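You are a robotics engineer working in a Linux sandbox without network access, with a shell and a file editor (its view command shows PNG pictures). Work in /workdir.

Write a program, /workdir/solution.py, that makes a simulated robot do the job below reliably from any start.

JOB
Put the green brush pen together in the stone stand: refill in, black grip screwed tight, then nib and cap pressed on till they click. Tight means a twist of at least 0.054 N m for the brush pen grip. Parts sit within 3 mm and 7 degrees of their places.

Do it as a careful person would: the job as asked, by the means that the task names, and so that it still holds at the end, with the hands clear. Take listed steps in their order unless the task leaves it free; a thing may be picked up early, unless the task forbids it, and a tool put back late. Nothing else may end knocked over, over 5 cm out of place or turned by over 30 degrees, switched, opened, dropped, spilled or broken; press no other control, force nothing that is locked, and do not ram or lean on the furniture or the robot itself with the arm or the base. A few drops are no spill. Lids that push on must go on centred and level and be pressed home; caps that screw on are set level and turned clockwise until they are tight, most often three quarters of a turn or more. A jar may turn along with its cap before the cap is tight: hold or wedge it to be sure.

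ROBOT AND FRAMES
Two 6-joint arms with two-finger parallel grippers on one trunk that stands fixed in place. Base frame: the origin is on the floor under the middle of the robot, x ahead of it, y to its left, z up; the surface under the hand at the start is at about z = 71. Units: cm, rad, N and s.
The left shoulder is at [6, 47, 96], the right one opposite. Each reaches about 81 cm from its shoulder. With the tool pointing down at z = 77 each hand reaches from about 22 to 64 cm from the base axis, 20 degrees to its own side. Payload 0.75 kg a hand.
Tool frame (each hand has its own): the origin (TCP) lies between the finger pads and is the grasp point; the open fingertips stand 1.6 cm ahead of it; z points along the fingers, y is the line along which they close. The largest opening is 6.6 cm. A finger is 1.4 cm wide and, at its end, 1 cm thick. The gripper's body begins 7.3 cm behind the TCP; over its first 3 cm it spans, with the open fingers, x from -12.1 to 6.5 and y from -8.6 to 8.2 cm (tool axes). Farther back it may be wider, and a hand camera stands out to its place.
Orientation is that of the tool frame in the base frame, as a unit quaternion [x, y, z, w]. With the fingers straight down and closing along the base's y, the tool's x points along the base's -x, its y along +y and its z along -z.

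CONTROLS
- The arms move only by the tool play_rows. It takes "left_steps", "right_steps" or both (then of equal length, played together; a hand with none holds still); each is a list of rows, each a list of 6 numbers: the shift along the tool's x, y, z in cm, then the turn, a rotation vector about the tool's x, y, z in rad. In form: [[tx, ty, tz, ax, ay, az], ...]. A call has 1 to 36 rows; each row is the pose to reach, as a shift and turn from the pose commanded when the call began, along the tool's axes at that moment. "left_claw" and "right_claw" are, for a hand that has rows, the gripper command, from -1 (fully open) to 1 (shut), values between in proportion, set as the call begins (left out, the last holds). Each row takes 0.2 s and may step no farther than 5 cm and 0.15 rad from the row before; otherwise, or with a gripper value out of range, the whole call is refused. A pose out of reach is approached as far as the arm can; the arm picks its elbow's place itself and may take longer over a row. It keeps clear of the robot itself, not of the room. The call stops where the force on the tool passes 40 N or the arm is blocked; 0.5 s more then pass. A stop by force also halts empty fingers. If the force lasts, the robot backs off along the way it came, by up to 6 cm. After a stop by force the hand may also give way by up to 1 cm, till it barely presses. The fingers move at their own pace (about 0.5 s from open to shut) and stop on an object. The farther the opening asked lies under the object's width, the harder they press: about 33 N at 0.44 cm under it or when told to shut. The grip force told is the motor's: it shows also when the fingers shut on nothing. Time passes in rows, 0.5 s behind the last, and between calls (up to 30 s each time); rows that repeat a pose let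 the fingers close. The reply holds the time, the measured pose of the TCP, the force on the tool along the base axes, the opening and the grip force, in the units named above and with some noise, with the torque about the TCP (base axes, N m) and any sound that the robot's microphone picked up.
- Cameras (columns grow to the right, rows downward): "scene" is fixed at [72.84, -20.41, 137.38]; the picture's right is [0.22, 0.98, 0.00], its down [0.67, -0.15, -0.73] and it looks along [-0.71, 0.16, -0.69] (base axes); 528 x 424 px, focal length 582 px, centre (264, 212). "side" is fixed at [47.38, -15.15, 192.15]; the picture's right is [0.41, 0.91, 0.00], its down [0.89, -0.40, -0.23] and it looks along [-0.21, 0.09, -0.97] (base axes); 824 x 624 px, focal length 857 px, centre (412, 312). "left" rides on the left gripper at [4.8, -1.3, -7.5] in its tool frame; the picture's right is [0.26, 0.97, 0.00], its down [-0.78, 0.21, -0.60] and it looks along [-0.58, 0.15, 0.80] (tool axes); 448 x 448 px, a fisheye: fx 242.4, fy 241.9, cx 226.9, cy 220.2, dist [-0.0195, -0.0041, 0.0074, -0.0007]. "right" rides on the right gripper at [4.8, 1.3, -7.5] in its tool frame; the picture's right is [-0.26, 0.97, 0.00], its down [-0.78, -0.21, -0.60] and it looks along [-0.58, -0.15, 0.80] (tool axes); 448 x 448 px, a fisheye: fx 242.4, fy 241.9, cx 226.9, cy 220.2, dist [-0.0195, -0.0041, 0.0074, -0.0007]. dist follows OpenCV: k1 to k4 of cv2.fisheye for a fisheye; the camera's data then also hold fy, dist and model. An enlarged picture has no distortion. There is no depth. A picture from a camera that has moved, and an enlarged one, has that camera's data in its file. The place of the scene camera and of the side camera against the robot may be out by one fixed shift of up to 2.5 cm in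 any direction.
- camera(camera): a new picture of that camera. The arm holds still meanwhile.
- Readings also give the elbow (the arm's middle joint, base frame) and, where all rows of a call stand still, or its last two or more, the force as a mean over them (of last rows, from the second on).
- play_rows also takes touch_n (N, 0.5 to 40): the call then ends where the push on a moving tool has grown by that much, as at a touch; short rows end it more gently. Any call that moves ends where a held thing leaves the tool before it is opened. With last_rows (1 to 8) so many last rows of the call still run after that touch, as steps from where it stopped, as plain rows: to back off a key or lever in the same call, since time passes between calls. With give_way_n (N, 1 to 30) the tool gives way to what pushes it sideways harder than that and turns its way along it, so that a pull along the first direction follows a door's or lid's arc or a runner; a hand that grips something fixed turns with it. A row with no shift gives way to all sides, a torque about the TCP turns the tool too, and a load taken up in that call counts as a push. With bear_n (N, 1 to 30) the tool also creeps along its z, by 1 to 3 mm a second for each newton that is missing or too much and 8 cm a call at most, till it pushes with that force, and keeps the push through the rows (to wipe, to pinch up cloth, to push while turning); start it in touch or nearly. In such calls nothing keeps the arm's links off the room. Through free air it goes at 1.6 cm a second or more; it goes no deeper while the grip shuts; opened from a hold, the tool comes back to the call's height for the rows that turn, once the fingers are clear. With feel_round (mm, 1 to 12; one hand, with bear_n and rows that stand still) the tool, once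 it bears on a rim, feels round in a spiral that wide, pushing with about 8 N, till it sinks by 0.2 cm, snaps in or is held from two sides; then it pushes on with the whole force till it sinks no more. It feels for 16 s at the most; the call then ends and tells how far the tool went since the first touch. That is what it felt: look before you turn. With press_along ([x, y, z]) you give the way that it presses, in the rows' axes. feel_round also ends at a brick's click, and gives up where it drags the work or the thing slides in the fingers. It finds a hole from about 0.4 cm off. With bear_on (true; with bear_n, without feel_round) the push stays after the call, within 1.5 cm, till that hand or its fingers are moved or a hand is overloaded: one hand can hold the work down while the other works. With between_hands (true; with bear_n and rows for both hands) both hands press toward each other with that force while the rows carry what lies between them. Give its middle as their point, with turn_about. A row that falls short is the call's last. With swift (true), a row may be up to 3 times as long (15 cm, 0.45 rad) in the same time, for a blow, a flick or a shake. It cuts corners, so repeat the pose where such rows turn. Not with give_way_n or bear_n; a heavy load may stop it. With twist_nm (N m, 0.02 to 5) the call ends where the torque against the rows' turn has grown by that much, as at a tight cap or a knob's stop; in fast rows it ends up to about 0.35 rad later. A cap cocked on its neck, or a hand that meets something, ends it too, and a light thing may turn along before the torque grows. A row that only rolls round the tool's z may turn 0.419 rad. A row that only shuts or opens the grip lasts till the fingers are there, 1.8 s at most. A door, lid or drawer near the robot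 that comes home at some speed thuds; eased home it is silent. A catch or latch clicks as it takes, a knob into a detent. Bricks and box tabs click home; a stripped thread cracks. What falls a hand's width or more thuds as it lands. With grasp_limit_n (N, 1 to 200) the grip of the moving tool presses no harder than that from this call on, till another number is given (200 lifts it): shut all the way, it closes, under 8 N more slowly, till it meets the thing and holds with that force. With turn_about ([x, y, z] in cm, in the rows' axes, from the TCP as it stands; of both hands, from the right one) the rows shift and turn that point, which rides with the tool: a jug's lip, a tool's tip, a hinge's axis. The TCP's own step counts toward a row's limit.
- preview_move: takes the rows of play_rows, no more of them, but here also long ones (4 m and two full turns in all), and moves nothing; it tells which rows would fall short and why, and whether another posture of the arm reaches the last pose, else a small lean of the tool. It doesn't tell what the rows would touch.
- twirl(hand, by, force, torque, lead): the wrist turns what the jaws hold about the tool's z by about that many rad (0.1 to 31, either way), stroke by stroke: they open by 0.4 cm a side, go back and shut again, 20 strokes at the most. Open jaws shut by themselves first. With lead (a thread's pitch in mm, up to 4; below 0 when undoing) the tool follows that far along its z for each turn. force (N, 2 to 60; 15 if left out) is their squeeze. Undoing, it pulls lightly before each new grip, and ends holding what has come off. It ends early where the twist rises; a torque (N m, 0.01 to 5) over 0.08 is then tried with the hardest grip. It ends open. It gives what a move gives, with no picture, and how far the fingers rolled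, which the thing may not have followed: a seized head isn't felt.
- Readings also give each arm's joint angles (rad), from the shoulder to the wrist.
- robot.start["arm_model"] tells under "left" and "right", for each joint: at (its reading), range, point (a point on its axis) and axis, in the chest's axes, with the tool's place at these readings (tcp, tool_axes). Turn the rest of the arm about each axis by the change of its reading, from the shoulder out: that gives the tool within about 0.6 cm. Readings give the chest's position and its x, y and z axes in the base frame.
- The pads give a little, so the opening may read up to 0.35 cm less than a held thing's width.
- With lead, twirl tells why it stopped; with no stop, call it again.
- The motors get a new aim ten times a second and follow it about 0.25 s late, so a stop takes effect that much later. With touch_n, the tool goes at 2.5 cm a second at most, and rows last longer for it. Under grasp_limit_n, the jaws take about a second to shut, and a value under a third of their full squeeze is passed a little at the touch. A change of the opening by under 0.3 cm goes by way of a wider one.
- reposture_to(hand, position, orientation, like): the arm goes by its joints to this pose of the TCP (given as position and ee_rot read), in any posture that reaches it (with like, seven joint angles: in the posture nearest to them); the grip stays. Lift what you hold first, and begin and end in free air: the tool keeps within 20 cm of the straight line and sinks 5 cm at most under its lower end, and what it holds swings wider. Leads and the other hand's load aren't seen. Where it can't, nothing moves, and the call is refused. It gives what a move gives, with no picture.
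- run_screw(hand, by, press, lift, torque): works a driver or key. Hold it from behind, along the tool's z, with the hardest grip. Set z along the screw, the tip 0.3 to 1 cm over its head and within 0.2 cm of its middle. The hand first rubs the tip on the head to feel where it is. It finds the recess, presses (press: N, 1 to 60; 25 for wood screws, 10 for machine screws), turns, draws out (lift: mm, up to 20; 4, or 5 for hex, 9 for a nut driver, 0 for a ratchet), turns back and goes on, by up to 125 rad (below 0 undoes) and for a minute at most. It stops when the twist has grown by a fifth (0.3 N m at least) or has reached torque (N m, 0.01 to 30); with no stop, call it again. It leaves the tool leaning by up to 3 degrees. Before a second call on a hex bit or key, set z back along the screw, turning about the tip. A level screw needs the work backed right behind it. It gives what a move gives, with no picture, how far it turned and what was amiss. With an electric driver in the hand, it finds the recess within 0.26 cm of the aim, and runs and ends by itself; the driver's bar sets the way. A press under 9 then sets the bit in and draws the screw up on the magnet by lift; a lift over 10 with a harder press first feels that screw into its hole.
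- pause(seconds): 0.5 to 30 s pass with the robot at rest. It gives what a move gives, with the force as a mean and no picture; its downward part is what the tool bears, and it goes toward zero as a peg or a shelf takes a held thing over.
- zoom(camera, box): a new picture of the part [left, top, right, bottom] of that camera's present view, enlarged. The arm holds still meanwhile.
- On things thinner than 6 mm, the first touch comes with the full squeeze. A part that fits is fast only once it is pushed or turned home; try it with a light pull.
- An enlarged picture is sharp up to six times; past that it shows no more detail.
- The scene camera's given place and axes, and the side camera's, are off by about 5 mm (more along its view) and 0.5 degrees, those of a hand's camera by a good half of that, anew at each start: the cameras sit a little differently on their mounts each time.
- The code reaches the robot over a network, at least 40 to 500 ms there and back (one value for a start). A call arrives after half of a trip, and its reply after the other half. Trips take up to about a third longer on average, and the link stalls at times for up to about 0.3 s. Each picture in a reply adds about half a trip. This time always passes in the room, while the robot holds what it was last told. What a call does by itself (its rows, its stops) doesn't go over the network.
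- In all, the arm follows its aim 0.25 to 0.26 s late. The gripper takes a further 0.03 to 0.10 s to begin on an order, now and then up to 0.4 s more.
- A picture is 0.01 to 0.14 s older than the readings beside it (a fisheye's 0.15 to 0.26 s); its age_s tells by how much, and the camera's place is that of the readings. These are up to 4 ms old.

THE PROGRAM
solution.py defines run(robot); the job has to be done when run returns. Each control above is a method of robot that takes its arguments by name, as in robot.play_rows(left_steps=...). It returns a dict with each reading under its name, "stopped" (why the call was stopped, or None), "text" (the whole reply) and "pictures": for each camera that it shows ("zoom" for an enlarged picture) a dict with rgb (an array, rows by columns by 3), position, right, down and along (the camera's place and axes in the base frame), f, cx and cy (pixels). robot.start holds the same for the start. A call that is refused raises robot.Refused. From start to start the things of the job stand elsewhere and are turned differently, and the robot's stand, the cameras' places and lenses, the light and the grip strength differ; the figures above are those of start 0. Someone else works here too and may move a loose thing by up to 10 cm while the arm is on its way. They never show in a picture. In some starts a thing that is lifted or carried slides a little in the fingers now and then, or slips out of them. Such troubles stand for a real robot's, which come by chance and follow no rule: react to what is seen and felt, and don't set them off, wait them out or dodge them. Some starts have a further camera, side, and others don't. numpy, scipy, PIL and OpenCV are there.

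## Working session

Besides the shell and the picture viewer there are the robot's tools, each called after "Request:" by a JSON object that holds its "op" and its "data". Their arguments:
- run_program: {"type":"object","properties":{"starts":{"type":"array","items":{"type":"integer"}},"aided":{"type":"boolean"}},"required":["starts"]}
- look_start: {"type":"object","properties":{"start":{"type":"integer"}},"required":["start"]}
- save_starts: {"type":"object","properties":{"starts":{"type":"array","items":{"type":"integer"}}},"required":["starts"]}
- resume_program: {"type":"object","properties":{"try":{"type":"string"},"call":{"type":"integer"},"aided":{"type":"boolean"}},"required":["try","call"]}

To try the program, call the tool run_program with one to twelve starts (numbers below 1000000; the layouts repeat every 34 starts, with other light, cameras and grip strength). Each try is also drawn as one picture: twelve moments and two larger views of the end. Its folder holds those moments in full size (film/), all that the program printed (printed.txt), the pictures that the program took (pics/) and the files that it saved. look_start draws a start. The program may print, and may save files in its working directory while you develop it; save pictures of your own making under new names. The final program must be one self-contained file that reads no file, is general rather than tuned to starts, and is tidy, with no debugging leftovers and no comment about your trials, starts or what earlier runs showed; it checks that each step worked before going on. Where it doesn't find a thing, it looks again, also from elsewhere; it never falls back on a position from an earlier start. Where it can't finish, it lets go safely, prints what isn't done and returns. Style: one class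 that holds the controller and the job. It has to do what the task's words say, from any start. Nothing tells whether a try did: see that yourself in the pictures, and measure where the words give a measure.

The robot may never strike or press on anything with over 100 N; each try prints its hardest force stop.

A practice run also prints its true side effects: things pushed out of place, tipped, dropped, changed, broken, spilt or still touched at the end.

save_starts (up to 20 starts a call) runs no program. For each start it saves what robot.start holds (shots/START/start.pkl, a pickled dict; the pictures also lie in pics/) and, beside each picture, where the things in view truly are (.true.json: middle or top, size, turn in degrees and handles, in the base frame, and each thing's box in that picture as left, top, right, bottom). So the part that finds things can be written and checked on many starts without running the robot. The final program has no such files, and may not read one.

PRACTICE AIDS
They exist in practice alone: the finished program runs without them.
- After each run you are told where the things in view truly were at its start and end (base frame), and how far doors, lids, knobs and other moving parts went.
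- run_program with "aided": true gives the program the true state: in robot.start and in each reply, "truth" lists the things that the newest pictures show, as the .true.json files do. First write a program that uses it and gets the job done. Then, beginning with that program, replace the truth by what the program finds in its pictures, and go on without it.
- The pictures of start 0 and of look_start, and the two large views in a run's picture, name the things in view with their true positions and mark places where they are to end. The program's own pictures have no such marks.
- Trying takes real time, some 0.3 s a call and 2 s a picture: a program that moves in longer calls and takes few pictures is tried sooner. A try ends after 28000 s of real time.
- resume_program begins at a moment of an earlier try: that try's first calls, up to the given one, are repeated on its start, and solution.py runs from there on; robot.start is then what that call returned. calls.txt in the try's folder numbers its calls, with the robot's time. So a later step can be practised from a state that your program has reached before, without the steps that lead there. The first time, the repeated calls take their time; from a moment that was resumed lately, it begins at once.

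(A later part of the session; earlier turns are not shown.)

```bash
cd /workdir && cat runs/012_start6/printed.txt
```

```text
97 roll -2.19 lead [  1.  -8.   2.   8.  -5. -10.] M [ 0.09  0.01 -0.06] F [-3.3 -3.9  0.6] z 83.42 w 2.72
99 roll -1.79 lead [ 2. -7.  2.  9. -3. -3.] M [-0.12  0.39  0.04] F [6.5 5.7 2.6] z 83.42 w 1.71
100 roll -1.39 lead [ 1. -7.  0. 11. -3. -8.] M [-0.09  0.25  0.02] F [3.4 1.8 2.1] z 83.42 w 1.71
101 roll -1.00 lead [-0. -6. -2. 12. -1.  0.] M [-0.2   0.24  0.06] F [5.2 4.8 3.5] z 83.40 w 1.71
102 roll -0.60 lead [-1. -5. -2. 12. -1. -2.] M [ 0.11 -0.04  0.09] F [-0.2  0.3  2. ] z 83.40 w 1.71
103 roll -0.19 lead [-2. -6. -1. 10. -4. -3.] M [ 0.15 -0.2   0.09] F [-4.4 -3.9  2.4] z 83.40 w 1.71
104 roll 0.21 lead [-3. -6. -3.  8. -3. -4.] M [ 0.23 -0.25  0.04] F [-5.  -6.8  1.5] z 83.39 w 1.71
105 roll 0.60 lead [-3. -5. -4.  6. -1. -0.] M [ 0.13 -0.23  0.06] F [-5.8 -4.8  0.8] z 83.38 w 1.71
106 roll 1.00 lead [-3. -5. -2.  5. -3.  1.] M [-0.01  0.02  0.06] F [-4.5 -4.3  0.2] z 83.41 w 1.71
107 see ok l.stand=23/23 l.barrel=76/94 l.grip=70/128 0.2s
      left corr [-0.05 -0.06  0.03] [ 0.11 -0.07 -0.09]
      barrel [-0.01 -0.01 -2.72] tilt [0.31 0.08]
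{'name': 'brush pen grip', 'centre': [39.3, -11.9, 83.3], 'size': [1.7, 1.7, 4.5], 'yaw': -158.0, 'tilt': 2, 'foot_top_z': [81.0, 85.6]} {'name': 'brush pen barrel', 'centre': [39.1, -12.0, 77.4], 'size': [1.6, 1.8, 9.2], 'yaw': -90.0, 'tilt': 2, 'foot_top_z': [72.8, 82.1]}
109 roll 1.15 lead [-3. -6. -1.  4. -3.  1.] M [-0.02  0.03  0.06] F [-5.2 -3.9  0.1] z 83.41 w 1.67
110 roll 1.30 lead [-3. -7.  0.  5. -4.  2.] M [-0.21  0.16  0.1 ] F [1.6 3.4 1.5] z 83.41 w 1.67
111 roll 1.45 lead [-3. -6. -1.  3. -2.  3.] M [-0.15  0.06  0.08] F [-3.1 -0.4 -0.5] z 83.41 w 1.67
112 roll 1.60 lead [-3. -5. -1.  3. -1.  3.] M [ 0.46 -0.19  0.01] F [-11.8 -10.3   0. ] z 83.43 w 1.67
113 roll 1.75 lead [-3. -7.  2.  4. -4. -0.] M [-0.22  0.24  0.06] F [0.8 1.6 1.9] z 83.43 w 1.67
114 see ok l.stand=24/24 l.barrel=94/116 l.grip=8/123 0.2s
      barrel [-0.02 -0.03 -2.71] tilt [ 0.34 -0.09]
{'name': 'brush pen grip', 'centre': [39.2, -12.0, 83.3], 'size': [1.7, 1.7, 4.5], 'yaw': 159.0, 'tilt': 1, 'foot_top_z': [81.0, 85.6]} {'name': 'brush pen barrel', 'centre': [39.1, -12.0, 77.5], 'size': [1.6, 1.8, 9.2], 'yaw': -90.0, 'tilt': 1, 'foot_top_z': [72.8, 82.1]}
116 roll 0.00 lead [-0. -6.  0.  6. -3. -4.] M [ 0.01  0.02 -0.04] F [-3.6 -2.7 -0.6] z 83.42 w 2.98
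119 r mv 3 by [-0.01  0.01  6.  ] miss [ 0.03 -0.03 -0.55] dq [ 0  9  4 -1 -8 -1] F [ 5.2  6.  -1.3] w 2.98
== state 119 screwed
postures [ 1.02  0.95  1.03  0.03  0.75 -0.01] None clear -1.1978663065180384
120 r mv 8 by [-12.75  -8.14   2.58] miss [0.03 0.1  0.53] dq [  0 -15   0  -1  -3   8] F [ 1.4 -2.5  1.1] w 6.57
121 see ok r.stand=162/162 r.barrel=28/29 r.refill=12/12 r.nib=32/33 r.cap=29/30 r.grip=33/39 0.2s
      right corr [-0.01 -0.1  -0.04] [-0.05  0.05 -0.03]
122 l mv 16 by [19.26 -6.94 -2.06] miss [-0.13  0.05 -0.43] dq [ 2  7  1 -2  0  2] F [ 1.2 -2.   0.1] w 2.19
123 see ok l.stand=187/193 l.barrel=3/3 l.refill=77/80 l.nib=48/49 0.3s
      left corr [0.02 0.04 0.06] [-0.14  0.    0.03]
      nib [-0.    4.99 -1.5 ] tilt [-0.08 -0.15]
124 l mv 6 by [ 0.13 -0.11 -3.13] miss [ 0.4  -0.62  2.  ] dq [  1 -25 -13  -6   3   1] F [  6.3 -11.7  13. ] w 2.19
125 see ok l.stand=188/195 l.barrel=3/3 l.refill=24/86 l.nib=51/51 0.2s
      left corr [ 0.07 -0.    0.02] [-0.06 -0.01  0.03]
      nib [-0.01  5.   -1.51] tilt [-0.26  0.17]
126 l mv 4 by [-0.47  0.64 -2.55] miss [ 0.45 -0.69  2.58] dq [  1 -38  -5  -5  -2  -2] F [-7.2 11.1 14.7] w 2.18
127 l mv 4 by [-0.44  0.68 -2.6 ] miss [ 0.46 -0.7   2.55] dq [  0 -36  -8  -3   2  -4] F [-0.6  1.8 19.6] w 2.18
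128 l mv 4 by [-0.45  0.69 -2.57] miss [ 0.53 -0.77  2.59] dq [  1 -36  -8  -8  -4   2] F [-7.2 13.3 20.6] w 2.18
129 l mv 4 by [-0.52  0.76 -2.61] miss [ 0.51 -0.74  2.58] dq [  0 -36  -8  -4  -2  -9] F [-9.5 16.6 17.5] w 2.18
130 l mv 4 by [-0.5   0.73 -2.6 ] miss [ 0.43 -0.72  2.58] dq [  1 -38  -3  -5  -5  -8] F [-5.6  8.3 17.6] w 2.18
131 l mv 4 by [-0.43  0.71 -2.6 ] miss [ 0.51 -0.67  2.6 ] dq [ -1 -38  -6  -4   0  -4] F [-3.   4.7 18.2] w 2.18
width 0.0 25.4
133 see ok l.stand=196/199 l.barrel=13/20 l.refill=24/88 l.nib=51/51 0.3s
      nib [ 0.01  4.95 -1.49] tilt [-0.38  0.58] tips at [ 1.2  -0.29  4.52] axis in tool [-23.16   0.66]
134 l mv 2 by [-0.    0.    0.25] miss [-0.07  0.19 -0.25] dq [-1  1  5  0  2 -1] F [-1.   1.7  5.4] w 0.0
135 l mv 3 by [ 0.07 -0.17  0.26] miss [-0.01  0.09 -0.19] dq [-1  3 -1  2  4  2] F [0.7 0.7 3.6] w 0.0
136 l mv 2 by [ 0.03 -0.07  0.25] miss [-0.05  0.11 -0.24] dq [ 0  1  7 -1 -5  5] F [-0.3  1.3  4.6] w 0.0
137 l mv 2 by [ 0.05 -0.08  0.25] miss [-0.14  0.   -0.28] dq [ 1  4  2  4 -3 -1] F [-0.4  2.5  4.2] w 0.0
138 l mv 7 by [-0.07  0.04 12.88] miss [-0.16  0.14 -0.6 ] dq [1 5 6 1 3 3] F [-11.5  16.5  -4.3] w 0.0
139 see ok l.stand=133/133 l.barrel=38/39 l.refill=49/52 l.cap=27/28 l.grip=45/49 l.nib=0/66 0.3s
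      left corr [ 0.01 -0.13  0.  ] [-0.1   0.14 -0.01]
      nib [-0.39  5.02 10.85] tilt [0.74 0.48] tips at [ 1.2  -0.29  4.52] axis in tool [-23.16   0.66]
Traceback (most recent call last):
  File "solution.py", line 929, in run
    try: go(d)
         ~~^^^
  File "solution.py", line 973, in go
    d.go(a,aim(hover+1),pace=1.5)
    ~~~~^^^^^^^^^^^^^^^^^^^^^^^^^
  File "solution.py", line 639, in go
    raise Setback(f"the {arm.name} hand can't reach where it has to go")
<run_path>.Setback: the left hand can't reach where it has to go
```

```bash
cd /workdir; ls; ls src runs; wc -l src/* devx.py; cat mk.sh mkx.sh
```

```text
__pycache__
a1.py
a2.py
a3.py
a4.py
an1.py
an2.py
an3.py
devx.py
dl.py
eng.py
g1.pkl
kin.py
mk.sh
mkx.sh
ov.py
p1.pkl
p2.pkl
pf.py
pics
pm.py
runs
shots
solution.py
src
start0
v
vt.py
x1.py
x2.py
x3.py
x4.py
x5.py
x6.py
runs:
003_start1
004_start3
005_start3
006_start11
007_start11
008_start11
009_start11
010_start6
011_start6
012_start6

src:
a_geom.py
b_model.py
c_vision.py
d_tones.py
e_arm.py
f_ctrl.py
   73 src/a_geom.py
   75 src/b_model.py
  276 src/c_vision.py
    3 src/d_tones.py
   94 src/e_arm.py
  346 src/f_ctrl.py
   59 devx.py
  926 total
cd /workdir; cat src/a_geom.py src/b_model.py src/c_vision.py src/d_tones.py src/e_arm.py src/f_ctrl.py > eng.py
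cd /workdir; sh mk.sh; cat eng.py devx.py $1 > solution.py
```

```bash
cd /workdir; cat src/a_geom.py src/b_model.py src/c_vision.py
```

```text
"""Puts a brush pen together in its stone stand: refill, grip, nib and cap.

The arms' readings are degrees and millimetres off, so everything fine is measured
by fitting models of the stand, the parts and the fingers to the edges in the
pictures of the two hand cameras. Lengths are in cm, angles in rad, poses are 4 x 4.
"""
from itertools import product
from types import SimpleNamespace as Record

import cv2
import numpy as np
from scipy.spatial import ConvexHull
from scipy.spatial.transform import Rotation

UP = np.array([0.0, 0.0, 1.0])
DEG = np.pi / 180


# ---------------------------------------------------------------- poses

def unit(v):
    v = np.asarray(v, float)
    return v / (np.linalg.norm(v, axis=-1, keepdims=True) + 1e-12)


def turn(vector):
    """Rotation matrix of a rotation vector."""
    return cv2.Rodrigues(np.asarray(vector, float))[0]


def turn_of(matrix):
    return Rotation.from_matrix(matrix[:3, :3]).as_rotvec()


def pose(position=(0, 0, 0), rotation=None):
    T = np.eye(4)
    T[:3, 3] = position
    if rotation is not None:
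        T[:3, :3] = rotation
    return T


def inverse(T):
    return pose(-T[:3, :3].T @ T[:3, 3], T[:3, :3].T)


def apply(T, points):
    return np.asarray(points, float) @ T[:3, :3].T + T[:3, 3]


def nudge(T, step):
    """T shifted by step[:3] and turned about its own origin by step[3:], in the outer axes."""
    return pose(T[:3, 3] + step[:3], turn(step[3:]) @ T[:3, :3])


def gap(A, B):
    """The step that nudges B onto A."""
    return np.r_[A[:3, 3] - B[:3, 3], turn_of(A[:3, :3] @ B[:3, :3].T)]


def align(a, b):
    """The least rotation that takes direction a to direction b."""
    a, b = unit(a), unit(b)
    axis = np.cross(a, b)
    if np.linalg.norm(axis) < 1e-9 and a @ b < 0:
        axis = np.cross(a, [0.36, 0.48, 0.8])
    return turn(unit(axis) * np.arccos(np.clip(a @ b, -1, 1)))


def angle(a, b):
    return float(np.arccos(np.clip(unit(a) @ unit(b), -1, 1)))


# ---------------------------------------------------------------- shapes

TABLE, STONE, GREEN, BRASS, BLACK, WHITE, METAL = range(7)
COLOURS = [(150, 152, 155), (125, 112, 98), (28, 75, 45), (135, 100, 35), (26, 25, 25),
           (165, 160, 155), (32, 32, 33)]
TIP_X, TIP_Z = 0.36, 1.44            # middle of the fingertips' edge in the tool frame
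FULL_WIDTH = 6.6


def shape(cones=(), rims=(), blocks=(), lines=(), sparse=1.0):
    """A body of cones (z0, r0, z1, r1, material) and convex blocks (corners, material), with
    the rims (z, r) and straight lines that show as edges."""
    return Record(cones=list(cones), rims=list(rims), lines=list(lines), sparse=sparse,
                  corners=[np.array(c, float) for c, _ in blocks],
                  blocks=[(np.unique(ConvexHull(c).equations.round(6), axis=0), m) for c, m in blocks])


def box(xs, ys, zs):
    return [(x, y, z) for x in xs for y in ys for z in zs]


def prism(corners, z0, z1):
    """Corners and edges of an upright prism; the lower ring's edges come first."""
    low, high = ([(x, y, z) for x, y in corners] for z in (z0, z1))
    rings = [(ring[i - 1], ring[i]) for ring in (low, high) for i in range(len(corners))]
    return low + high, rings + list(zip(low, high))


def stand_shape():
    """The stand, with its origin on top at the barrel's hole and the groove on its -x side."""
    corners, lines = prism([(-7.6, -12), (3.6, -12), (3.6, 12), (-7.6, 12)], -4.6, 0)
    groove = [(-5 + end * 1.03 * np.cos(a), end * (8.85 + 1.03 * np.sin(a)), 0)
              for end in (1, -1) for a in np.linspace(0, np.pi, 7)]
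    lines = lines[4:] + [(groove[i - 1], groove[i]) for i in range(len(groove))]
    return shape(blocks=[(corners, STONE)], lines=lines, sparse=1.5)


def barrel_shape():
    corners, lines = prism([(0.9 * np.cos(a), 0.9 * np.sin(a)) for a in np.arange(6) * np.pi / 3], 0, 8.22)
    return shape([(8.22, 0.69, 9.16, 0.69, BRASS)], [(8.22, 0.69), (9.16, 0.69)], [(corners, GREEN)], lines[6:])


def finger_shape(side):
    """A finger, from the plane of its tip's inner edge."""
    tip = [(x, side * y, TIP_Z) for x, y in ((-0.13, -0.02), (0.85, -0.02), (0.85, 0.13), (-0.13, 0.13))]
    waist = [(x, side * y, -3.5) for x, y in ((-1.93, 0.48), (1.81, 0.48), (1.81, 2.35), (-1.93, 2.35))]
    root = box((-3.2, 2.6), (side * 0.7, side * 3.1), (-7.3, -5.0))
    lines = [(tip[i - 1], tip[i]) for i in range(4)]
    lines += [(a, 0.3 * np.array(a) + 0.7 * np.array(b)) for a, b in zip(tip, waist)]
    return shape(blocks=[(tip + waist, METAL), (waist + root, METAL)], lines=lines)


SHAPES = {
    "stand": stand_shape(),
    "barrel": barrel_shape(),
    "refill": shape([(0, 0.505, 10, 0.505, WHITE), (10, 0.4, 10.03, 0.4, BLACK)], [(0, 0.505), (10.03, 0.4)]),
    "grip": shape([(0, 0.885, 2.42, 0.885, BLACK), (2.42, 0.685, 3.8, 0.685, BLACK),
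                   (3.8, 0.685, 4.52, 0.535, BLACK)], [(0, 0.885), (2.42, 0.885), (4.52, 0.535)]),
    "nib": shape([(0, 0.25, 1.5, 0.25, BLACK), (1.5, 0.476, 2.56, 0.476, BRASS),
                  (2.56, 0.476, 2.83, 0.37, BRASS), (2.83, 0.29, 3.25, 0.318, BLACK),
                  (3.25, 0.318, 3.86, 0.22, BLACK), (3.86, 0.22, 4.53, 0.02, BLACK)],
                 [(0, 0.25), (1.5, 0.476), (2.56, 0.476), (2.83, 0.29)]),
    "cap": shape([(0, 0.93, 5.58, 0.93, GREEN)], [(0, 0.93), (5.58, 0.93)]),
}
FINGERS = {side: finger_shape(side) for side in (1, -1)}
PALM = shape(blocks=[(corners, METAL) for corners in (
    box((-3.7, 1.9), (-8.5, 8.5), (-11, -7.3)), box((1.9, 6.5), (-2.3, 2.3), (-10.2, -7.3)),
    box((-12.2, -3.7), (-2.6, 2.6), (-14.7, -9)), box((-4.2, 3), (-3.2, 3.2), (-23, -10)))])
BOARD = shape(blocks=[(box((-20, 18.5), (-60, 60), (79, 85)), METAL)])      # the arms stand on it
PARTS = ("refill", "grip", "nib", "cap")
# Where each part's foot stands in the stand when it is in its own hole.
HOLES = {"barrel": (0, 0, -2.8), "refill": (0, 9.6, -2.4), "nib": (0, 5, -1.5),
         "grip": (0, -5, -0.7), "cap": (0, -9.6, -1.0)}


# ---------------------------------------------------------------- pictures

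def tones(rgb):
    """Brightness, greenness and warmth; their differences don't depend on the light's colour."""
    r, g, b = np.moveaxis(np.log(np.asarray(rgb, np.float32) + 14), -1, 0)
    return np.stack([(r + g + b) / 3, (g - (r + b) / 2) * 0.8, (r - b) * 0.7], -1)


def make_view(picture, camera):
    given = pose(picture["position"], Rotation.from_matrix(
        np.array([picture["right"], picture["down"], picture["along"]]).T).as_matrix())
    return Record(camera=camera, given=given, rgb=picture["rgb"],
                  image=cv2.GaussianBlur(tones(picture["rgb"]), (0, 0), 0.7),
                  focal=np.array([picture["f"], picture.get("fy", picture["f"])]),
                  centre=np.array([picture["cx"], picture["cy"]]) - 0.5,
                  dist=picture["dist"] if picture.get("model") == "fisheye" else None)


def project(view, points):
    """Pixels of points that are given in the camera's frame."""
    xy, z = points[..., :2], points[..., 2:]
    if view.dist is None:
        return view.centre + view.focal * xy / np.maximum(z, 1e-3)
    r = np.linalg.norm(xy, axis=-1, keepdims=True) + 1e-9
    theta = np.arctan2(r, z)
    bent = theta * np.polyval(np.r_[view.dist[::-1], 1], theta ** 2)
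    return view.centre + view.focal * xy * bent / r


def rays(view, pixels):
    """Unit rays, in the camera's frame, through pixels."""
    xy = (np.asarray(pixels, float) - view.centre) / view.focal
    if view.dist is None:
        return unit(np.concatenate([xy, np.ones_like(xy[..., :1])], -1))
    bent = np.linalg.norm(xy, axis=-1, keepdims=True) + 1e-9
    theta = bent
    for _ in range(4):
        theta = bent / np.polyval(np.r_[view.dist[::-1], 1], theta ** 2)
    return np.concatenate([xy / bent * np.sin(theta), np.cos(theta)], -1)


def in_view(view, pixels, border=3):
    size = np.array(view.image.shape[1::-1])
    inside = np.all((pixels > border) & (pixels < size - 1 - border), -1)
    if view.dist is not None:
        inside &= np.linalg.norm((pixels - view.centre) / view.focal, axis=-1) < 1.0
    return inside


def sample(image, pixels):
    flat = np.asarray(pixels, np.float32).reshape(-1, 2)
    grid = np.resize(flat, (-(-len(flat) // 1024), 1024, 2))
    values = cv2.remap(image, grid, None, cv2.INTER_LINEAR, borderMode=cv2.BORDER_REPLICATE)
    return values.reshape(grid.shape[0] * 1024, -1)[:len(flat)].reshape(*pixels.shape[:-1], -1)


def hit_cone(cone, origin, directions):
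    """How far each ray goes to a capped cone (z0, r0, z1, r1) about the z axis."""
    z0, r0, z1, r1 = cone
    slope = (r1 - r0) / (z1 - z0)
    dx, dy, dz = directions.T
    r = r0 + slope * (origin[2] - z0)
    a = dx * dx + dy * dy - (slope * dz) ** 2
    b = origin[0] * dx + origin[1] * dy - r * slope * dz
    c = origin[0] ** 2 + origin[1] ** 2 - r * r
    best = np.full(len(dz), np.inf)
    with np.errstate(all="ignore"):
        root = np.sqrt(b * b - a * c)
        for t in ((-b - root) / a, (-b + root) / a):
            z = origin[2] + t * dz
            best = np.where((t > 0) & (z >= z0) & (z <= z1) & (t < best), t, best)
        for z, radius in ((z0, r0), (z1, r1)):
            t = (z - origin[2]) / dz
            within = np.hypot(origin[0] + t * dx, origin[1] + t * dy) <= radius
            best = np.where((t > 0) & within & (t < best), t, best)
    return best


def hit_block(planes, origin, directions):
    """How far each ray goes to the convex solid with these outward planes."""
    rate = directions @ planes[:, :3].T
    with np.errstate(all="ignore"):
        t = -(planes[:, :3] @ origin + planes[:, 3]) / rate
    enter = np.where(rate < 0, t, -np.inf).max(1)
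    leave = np.where(rate >= 0, t, np.inf).min(1)
    return np.where((enter < leave) & (enter > 0), enter, np.inf)


def cast(scene, eye, directions):
    """Distance, body number and material of what each ray from the camera pose `eye` meets."""
    depth = np.full(len(directions), np.inf)
    body = np.full(len(directions), -1)
    material = np.full(len(directions), TABLE)
    for number, (shape, T) in enumerate(scene.values()):
        local = inverse(T) @ eye
        origin, ways = local[:3, 3], directions @ local[:3, :3].T
        hits = [(hit_cone(cone, origin, ways), stuff) for *cone, stuff in shape.cones]
        hits += [(hit_block(planes, origin, ways), stuff) for planes, stuff in shape.blocks]
        for t, stuff in hits:
            nearer = t < depth
            depth[nearer], body[nearer], material[nearer] = t[nearer], number, stuff
    return depth, body, material


def outline(shape, eye, spacing):
    """Points and directions of the edges that a shape may show to an eye in its frame."""
    lines = list(shape.lines)
    distance, heading = np.hypot(eye[0], eye[1]), np.arctan2(eye[1], eye[0])
    for z0, r0, z1, r1, _ in shape.cones:
        cosine = (r0 + (r1 - r0) / (z1 - z0) * (eye[2] - z0)) / (distance + 1e-9)
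        if abs(cosine) < 1:
            for phi in heading + np.arccos(cosine) * np.array([-1, 1]):
                c, s = np.cos(phi), np.sin(phi)
                lines.append(([r0 * c, r0 * s, z0], [r1 * c, r1 * s, z1]))
    points, tangents = [np.zeros((0, 3))], [np.zeros((0, 3))]
    for a, b in np.array(lines, float):
        n = int(np.linalg.norm(b - a) / spacing) + 1
        points.append(a + np.outer((np.arange(n) + 0.5) / n, b - a))
        tangents.append(np.tile(unit(b - a), (n, 1)))
    for z, r in shape.rims:
        phi = np.linspace(0, 2 * np.pi, max(int(2 * np.pi * r / spacing), 8), endpoint=False)
        points.append(np.c_[r * np.cos(phi), r * np.sin(phi), np.full(len(phi), z)])
        tangents.append(np.c_[-np.sin(phi), np.cos(phi), 0 * phi])
    return np.vstack(points), np.vstack(tangents)


def visible_edges(view, eye, scene, names, step=4.0):
    """The edge points of the named bodies that the view should show, with the change of tone
    that is expected across each."""
    found = []
    for name in names:
        shape, T = scene[name]
        local = inverse(eye) @ T
        spacing = step * shape.sparse * np.linalg.norm(local[:3, 3]) / view.focal[0]
        points, tangents = outline(shape, inverse(local)[:3, 3], max(spacing, 0.03))
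        seen = apply(local, points)
        pixels = project(view, seen)
        along = project(view, apply(local, points + 0.01 * tangents)) - pixels
        keep = in_view(view, pixels) & (seen[:, 2] > 0.5)
        found.append((np.full(keep.sum(), list(scene).index(name)), points[keep], pixels[keep],
                      unit(along[keep])[:, ::-1] * [1, -1], np.linalg.norm(seen[keep], axis=1)))
    owner, points, pixels, normals, distance = map(np.concatenate, zip(*found))
    offsets = np.array([1.2, -1.2, 3.5, -3.5])[:, None, None]
    depth, body, material = (a.reshape(4, -1) for a in cast(
        scene, eye, rays(view, pixels + offsets * normals).reshape(-1, 3)))
    slack = 0.25 + 5 * distance / view.focal[0]
    own = (body[:2] == owner) & (np.abs(depth[:2] - distance) < 3 * slack)
    hidden = (depth < distance - slack) & (body != owner)
    hidden[:2] |= np.all(depth[:2] < distance - slack, 0)
    crease = np.all(material[:2] == STONE, 0)
    keep = own.any(0) & ~hidden.any(0) & ((material[0] != material[1]) | crease)
    change = TONES[material[0]] - TONES[material[1]]
    keep &= crease | (np.linalg.norm(change, axis=1) > 0.05)
    change[:, 0] -= np.clip(change[:, 0], -0.35, 0.35)          # shade can undo a small step
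    vague = crease | np.any(material[:2] == WHITE, 0) & (np.linalg.norm(change, axis=1) < 0.4)
    return Record(owner=owner[keep], points=points[keep], pixels=pixels[keep],
                  normals=normals[keep], change=change[keep], vague=vague[keep])


def strength(edges, difference):
    """How well measured changes of tone (..., edge, 3) suit the expected ones."""
    along = np.sum(difference * unit(edges.change), -1)
    size = np.linalg.norm(difference, axis=-1)
    return np.where(edges.vague, size, np.maximum(along, 0) * 0.8 + size * 0.2)


def find_edges(view, edges, reach):
    """For each edge point the offset along its normal to the likeliest edge in the picture,
    and that edge's weight."""
    steps = np.arange(-reach - 1.5, reach + 1.51, 0.5)
    line = edges.pixels + steps[:, None, None] * edges.normals
    side = edges.normals[:, ::-1] * [1, -1]
    profile = sum(sample(view.image, line + k * side) for k in (-1.2, 0, 1.2)) / 3
    response = strength(edges, profile[4:] - profile[:-4])
    middle, at = response[1:-1], steps[3:-3, None]
    peak = (middle >= response[:-2]) & (middle > response[2:])
    enough = 0.03 + 0.2 * np.linalg.norm(edges.change, axis=1) * ~edges.vague
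    quality = middle / (middle + enough)
    best = np.argmax(peak * quality * np.exp(-0.35 * (at / reach) ** 2), 0)
    column = np.arange(len(best))
    before, here, after = (response[best + k, column] for k in range(3))
    fine = np.clip(0.5 * (before - after) / np.minimum(before - 2 * here + after, -1e-6), -1, 1)
    weight = np.clip(quality[best, column] * 3.5 - 1, 0, 1) * peak[best, column]
    return at[best, 0] + 0.5 * fine, weight


def to_pixels(view, eye, scene, edges):
    pixels = np.zeros((len(edges.owner), 2))
    back = inverse(eye)
    for number, (_, T) in enumerate(scene.values()):
        mine = edges.owner == number
        if mine.any():
            pixels[mine] = project(view, apply(back @ T, edges.points[mine]))
    return pixels


def fit(views, arrange, spread, names, start=None, reaches=(6, 4, 2.5, 2)):
    """Fits unknowns to the edges in several views.

    arrange(x) gives the cameras' poses and the scene {name: (shape, pose)}; spread is the prior
    standard deviation of each unknown about zero. A reach is in pixels of a view that has a
    focal length of 250; enlarged views search wider in proportion, less so at the end.
    """
    spread = np.asarray(spread, float)
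    x = np.zeros(len(spread)) if start is None else np.array(start, float)
    for reach in reaches:
        eyes, scene = arrange(x)
        matches = []
        for view in views:
            edges = visible_edges(view, eyes[view.camera], scene, names)
            if len(edges.owner):
                wide = round(2 + (reach - 2) * max(1, view.focal[0] / 300) + 0.01, 0)
                matches.append((view, edges, *find_edges(view, edges, wide), wide))
        if not matches:
            return Record(x=x, cov=np.diag(spread ** 2), tally={})

        def misfit(values):
            cameras, bodies = arrange(values)
            return np.concatenate([
                np.sum((to_pixels(v, cameras[v.camera], bodies, e) - e.pixels) * e.normals, 1) - at
                for v, e, at, _, _ in matches])

        weight = np.concatenate([m[3] for m in matches])
        width = np.concatenate([np.full(len(m[3]), m[4], float) for m in matches])
        residual = misfit(x)
        slopes = np.array([(misfit(x + 1e-4 * row) - residual) / 1e-4 for row in np.eye(len(x))]).T
        step = np.zeros(len(x))
        for tightness in (1.0, 0.6, 0.4, 0.3, 0.25, 0.25):
            left = residual + slopes @ step
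            w = weight / (1 + (left / (tightness * width + 0.1)) ** 2) ** 2 / 4
            normal = slopes.T @ (slopes * w[:, None]) + np.diag(spread ** -2)
            step = -np.linalg.solve(normal, slopes.T @ (w * residual) + x / spread ** 2)
        x = x + step
    good = (weight > 0.3) & (np.abs(residual + slopes @ step) < 1.2)
    tally = {}
    keys = [(v.camera, list(scene)[n]) for v, e, *_ in matches for n in e.owner]
    for key, hit in zip(keys, good):
        tally[key] = tally.get(key, 0) + np.array([hit, 1])
    return Record(x=x, cov=np.linalg.inv(normal), tally=tally)


def share(result, camera=None, body=None):
    """The part of the expected edge points that a fit found, and how many those are."""
    found, expected = sum((n for (c, b), n in result.tally.items()
                           if camera in (None, c) and body in (None, b)), np.zeros(2))
    return found / max(expected, 1), int(found)


def contrast(view, edges, pixels, normals, width):
    """How well the picture suits edges laid at each of many trial places (trial, edge, 2)."""
    difference = sample(view.image, pixels + width * normals) - sample(view.image, pixels - width * normals)
    size = np.linalg.norm(edges.change, axis=1) + 1e-6
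    along = np.sum(difference * edges.change, -1) / size
    across = np.sqrt(np.maximum(np.sum(difference ** 2, -1) - along ** 2, 0))
    value = np.clip((along - 0.5 * across) / (0.5 * size), -0.3, 1)
    return np.sum(value * in_view(view, pixels) * ~edges.vague, -1) / max(np.sum(~edges.vague), 1)


def shake_fit(view, eye, scene, names, pivot, cov, rng):
    """The step of the camera about `pivot`, drawn from `cov`, that lays the edges best."""
    edges = visible_edges(view, eye, scene, names, step=6)
    points = np.zeros((len(edges.owner), 3))
    for number, (_, T) in enumerate(scene.values()):
        points[edges.owner == number] = apply(T, edges.points[edges.owner == number])
    if len(points) < 20:
        return np.zeros(6)
    mean, floor = np.zeros(6), cov * 0.03 ** 2
    for width, tries in ((4, 3000), (3, 1200), (3, 800), (2, 600), (1.5, 400)):
        steps = rng.multivariate_normal(mean, cov, tries)
        moved = (points - pivot - steps[:, None, :3]) @ Rotation.from_rotvec(steps[:, 3:]).as_matrix() + pivot
        score = contrast(view, edges, project(view, apply(inverse(eye), moved)), edges.normals, width)
        best = steps[np.argsort(-score)[:25]]
        mean, cov = best.mean(0), np.cov(best.T) * 1.3 + floor
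    return mean
```

```bash
cd /workdir; cat src/d_tones.py src/e_arm.py
```

```text
TONES = tones(COLOURS)


# ---------------------------------------------------------------- arms

HANDS = ("left", "right")
JOINTS = [0, 1, 3, 4, 5, 6]
WAIST, SHOULDER, ELBOW, FOREARM, PITCH, ROLL = range(6)
STIFFNESS = np.array([100, 140, 177, 30, 60, 10.0])                        # N m / rad
# How far a joint's command must lead it before friction lets it go back or forward.
LEADS = np.array([[-3.5, -38, -12, -3.5, -6.5, -6], [3.5, -2, 4, 3.5, 2, 6]]) * 1e-3
LEAD_RANGE = np.array([4, 22, 9, 5, 6, 4]) * 1e-3
LEARNING = np.array([0.4, 0.8, 0.3, 0.3, 0.3, 0.2])
# Prior errors of an arm: joint zeros, shift and turn at the tool, shift and turn in the room.
ARM_ERRORS = np.r_[np.array([2, 2, 2, 3.5, 3, 2]) * DEG, [0.08] * 3, [0.3 * DEG] * 3,
                   [1.5] * 3, np.array([0.4, 0.4, 3]) * DEG]


def make_arm(name, start):
    model = start["arm_model"][name]
    chest = pose(start["chest position"], Rotation.from_matrix(np.array(start["chest axes"]).T).as_matrix())
    rest = pose(model["tcp"], Rotation.from_matrix(np.array(model["tool_axes"]).T).as_matrix())
    read = read_pose(start, name)
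    return Record(name=name, zero=np.array(model["at"])[JOINTS], limits=np.array(model["range"])[JOINTS],
                  axes=unit(np.array(model["axis"])[JOINTS]) @ chest[:3, :3].T,
                  points=apply(chest, np.array(model["point"])[JOINTS]), rest=chest @ rest,
                  command=read, leads=LEADS.copy(), errors=np.zeros(18), cov=np.diag(ARM_ERRORS ** 2),
                  mount=inverse(read) @ make_view(start["pictures"][name], name).given,
                  seen_at=read, holds=None, grasp=None)


def read_pose(reply, name):
    return pose(reply[name + "_position"], Rotation.from_quat(reply[name + "_ee_rot"]).as_matrix())


def forward(arm, q, errors=None):
    """The tool's pose and Jacobian at motor angles q: as read, or with `errors` as it truly is."""
    T = np.eye(4)
    axes, points = [], []
    for axis, point, by in zip(arm.axes, arm.points, q - arm.zero + (0 if errors is None else errors[:6])):
        axes.append(T[:3, :3] @ axis)
        points.append(apply(T, point))
        R = turn(axis * by)
        T = T @ pose(point - R @ point, R)
    T = T @ arm.rest
    jacobian = np.vstack([np.cross(axes, T[:3, 3] - np.array(points)).T, np.array(axes).T])
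    if errors is not None:
        T = nudge(T @ nudge(np.eye(4), errors[6:12]), errors[12:])
    return T, jacobian


def joints_for(arm, T, q, errors=None):
    """The motor angles near q that give the pose T, or None where there are none."""
    scale = np.array([1, 1, 1, 20, 20, 20.0])
    for _ in range(40):
        here, jacobian = forward(arm, q, errors)
        miss, J = gap(T, here) * scale, jacobian * scale[:, None]
        if np.abs(miss).max() < 1e-3:
            return q
        step = np.linalg.solve(J.T @ J + 0.02 * np.eye(6), J.T @ miss)
        q = q + step / max(1, np.abs(step).max() / 0.4)
    return None


def tool_axes(heading, lean):
    """Fingers down, leaning by `lean` so that they and the camera point along `heading`."""
    return turn(UP * heading) @ turn([0, np.pi - lean, 0])


def hand_bodies(name, T, width):
    bodies = {(name, side): (FINGERS[side], T @ pose([0, side * width / 2, 0])) for side in FINGERS}
    bodies[name, 0] = (PALM, T)
    return bodies


def distance_to(bodies, points):
    """A lower bound of each point's distance from the blocks of these bodies."""
    return np.min([(apply(inverse(T), points) @ planes[:, :3].T + planes[:, 3]).max(-1)
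                   for body, T in bodies for planes, _ in body.blocks], 0)


def beads(body, T):
    """Points along a part's axis, with its radius at each."""
    rows = [(0, 0, z, r) for z0, r0, z1, r1, _ in body.cones
            for z, r in np.linspace((z0, r0), (z1, r1), int((z1 - z0) / 0.5) + 2)]
    if body.blocks:
        rows += [(0, 0, z, 0.9) for z in np.arange(0, 8.3, 0.5)]
    rows = np.array(rows)
    return apply(T, rows[:, :3]), rows[:, 3]


def skin(bodies):
    """Points on and in the blocks of these bodies."""
    return np.vstack([apply(T, ((corners[:, None] + corners) / 2).reshape(-1, 3))
                      for body, T in bodies for corners in body.corners])
```

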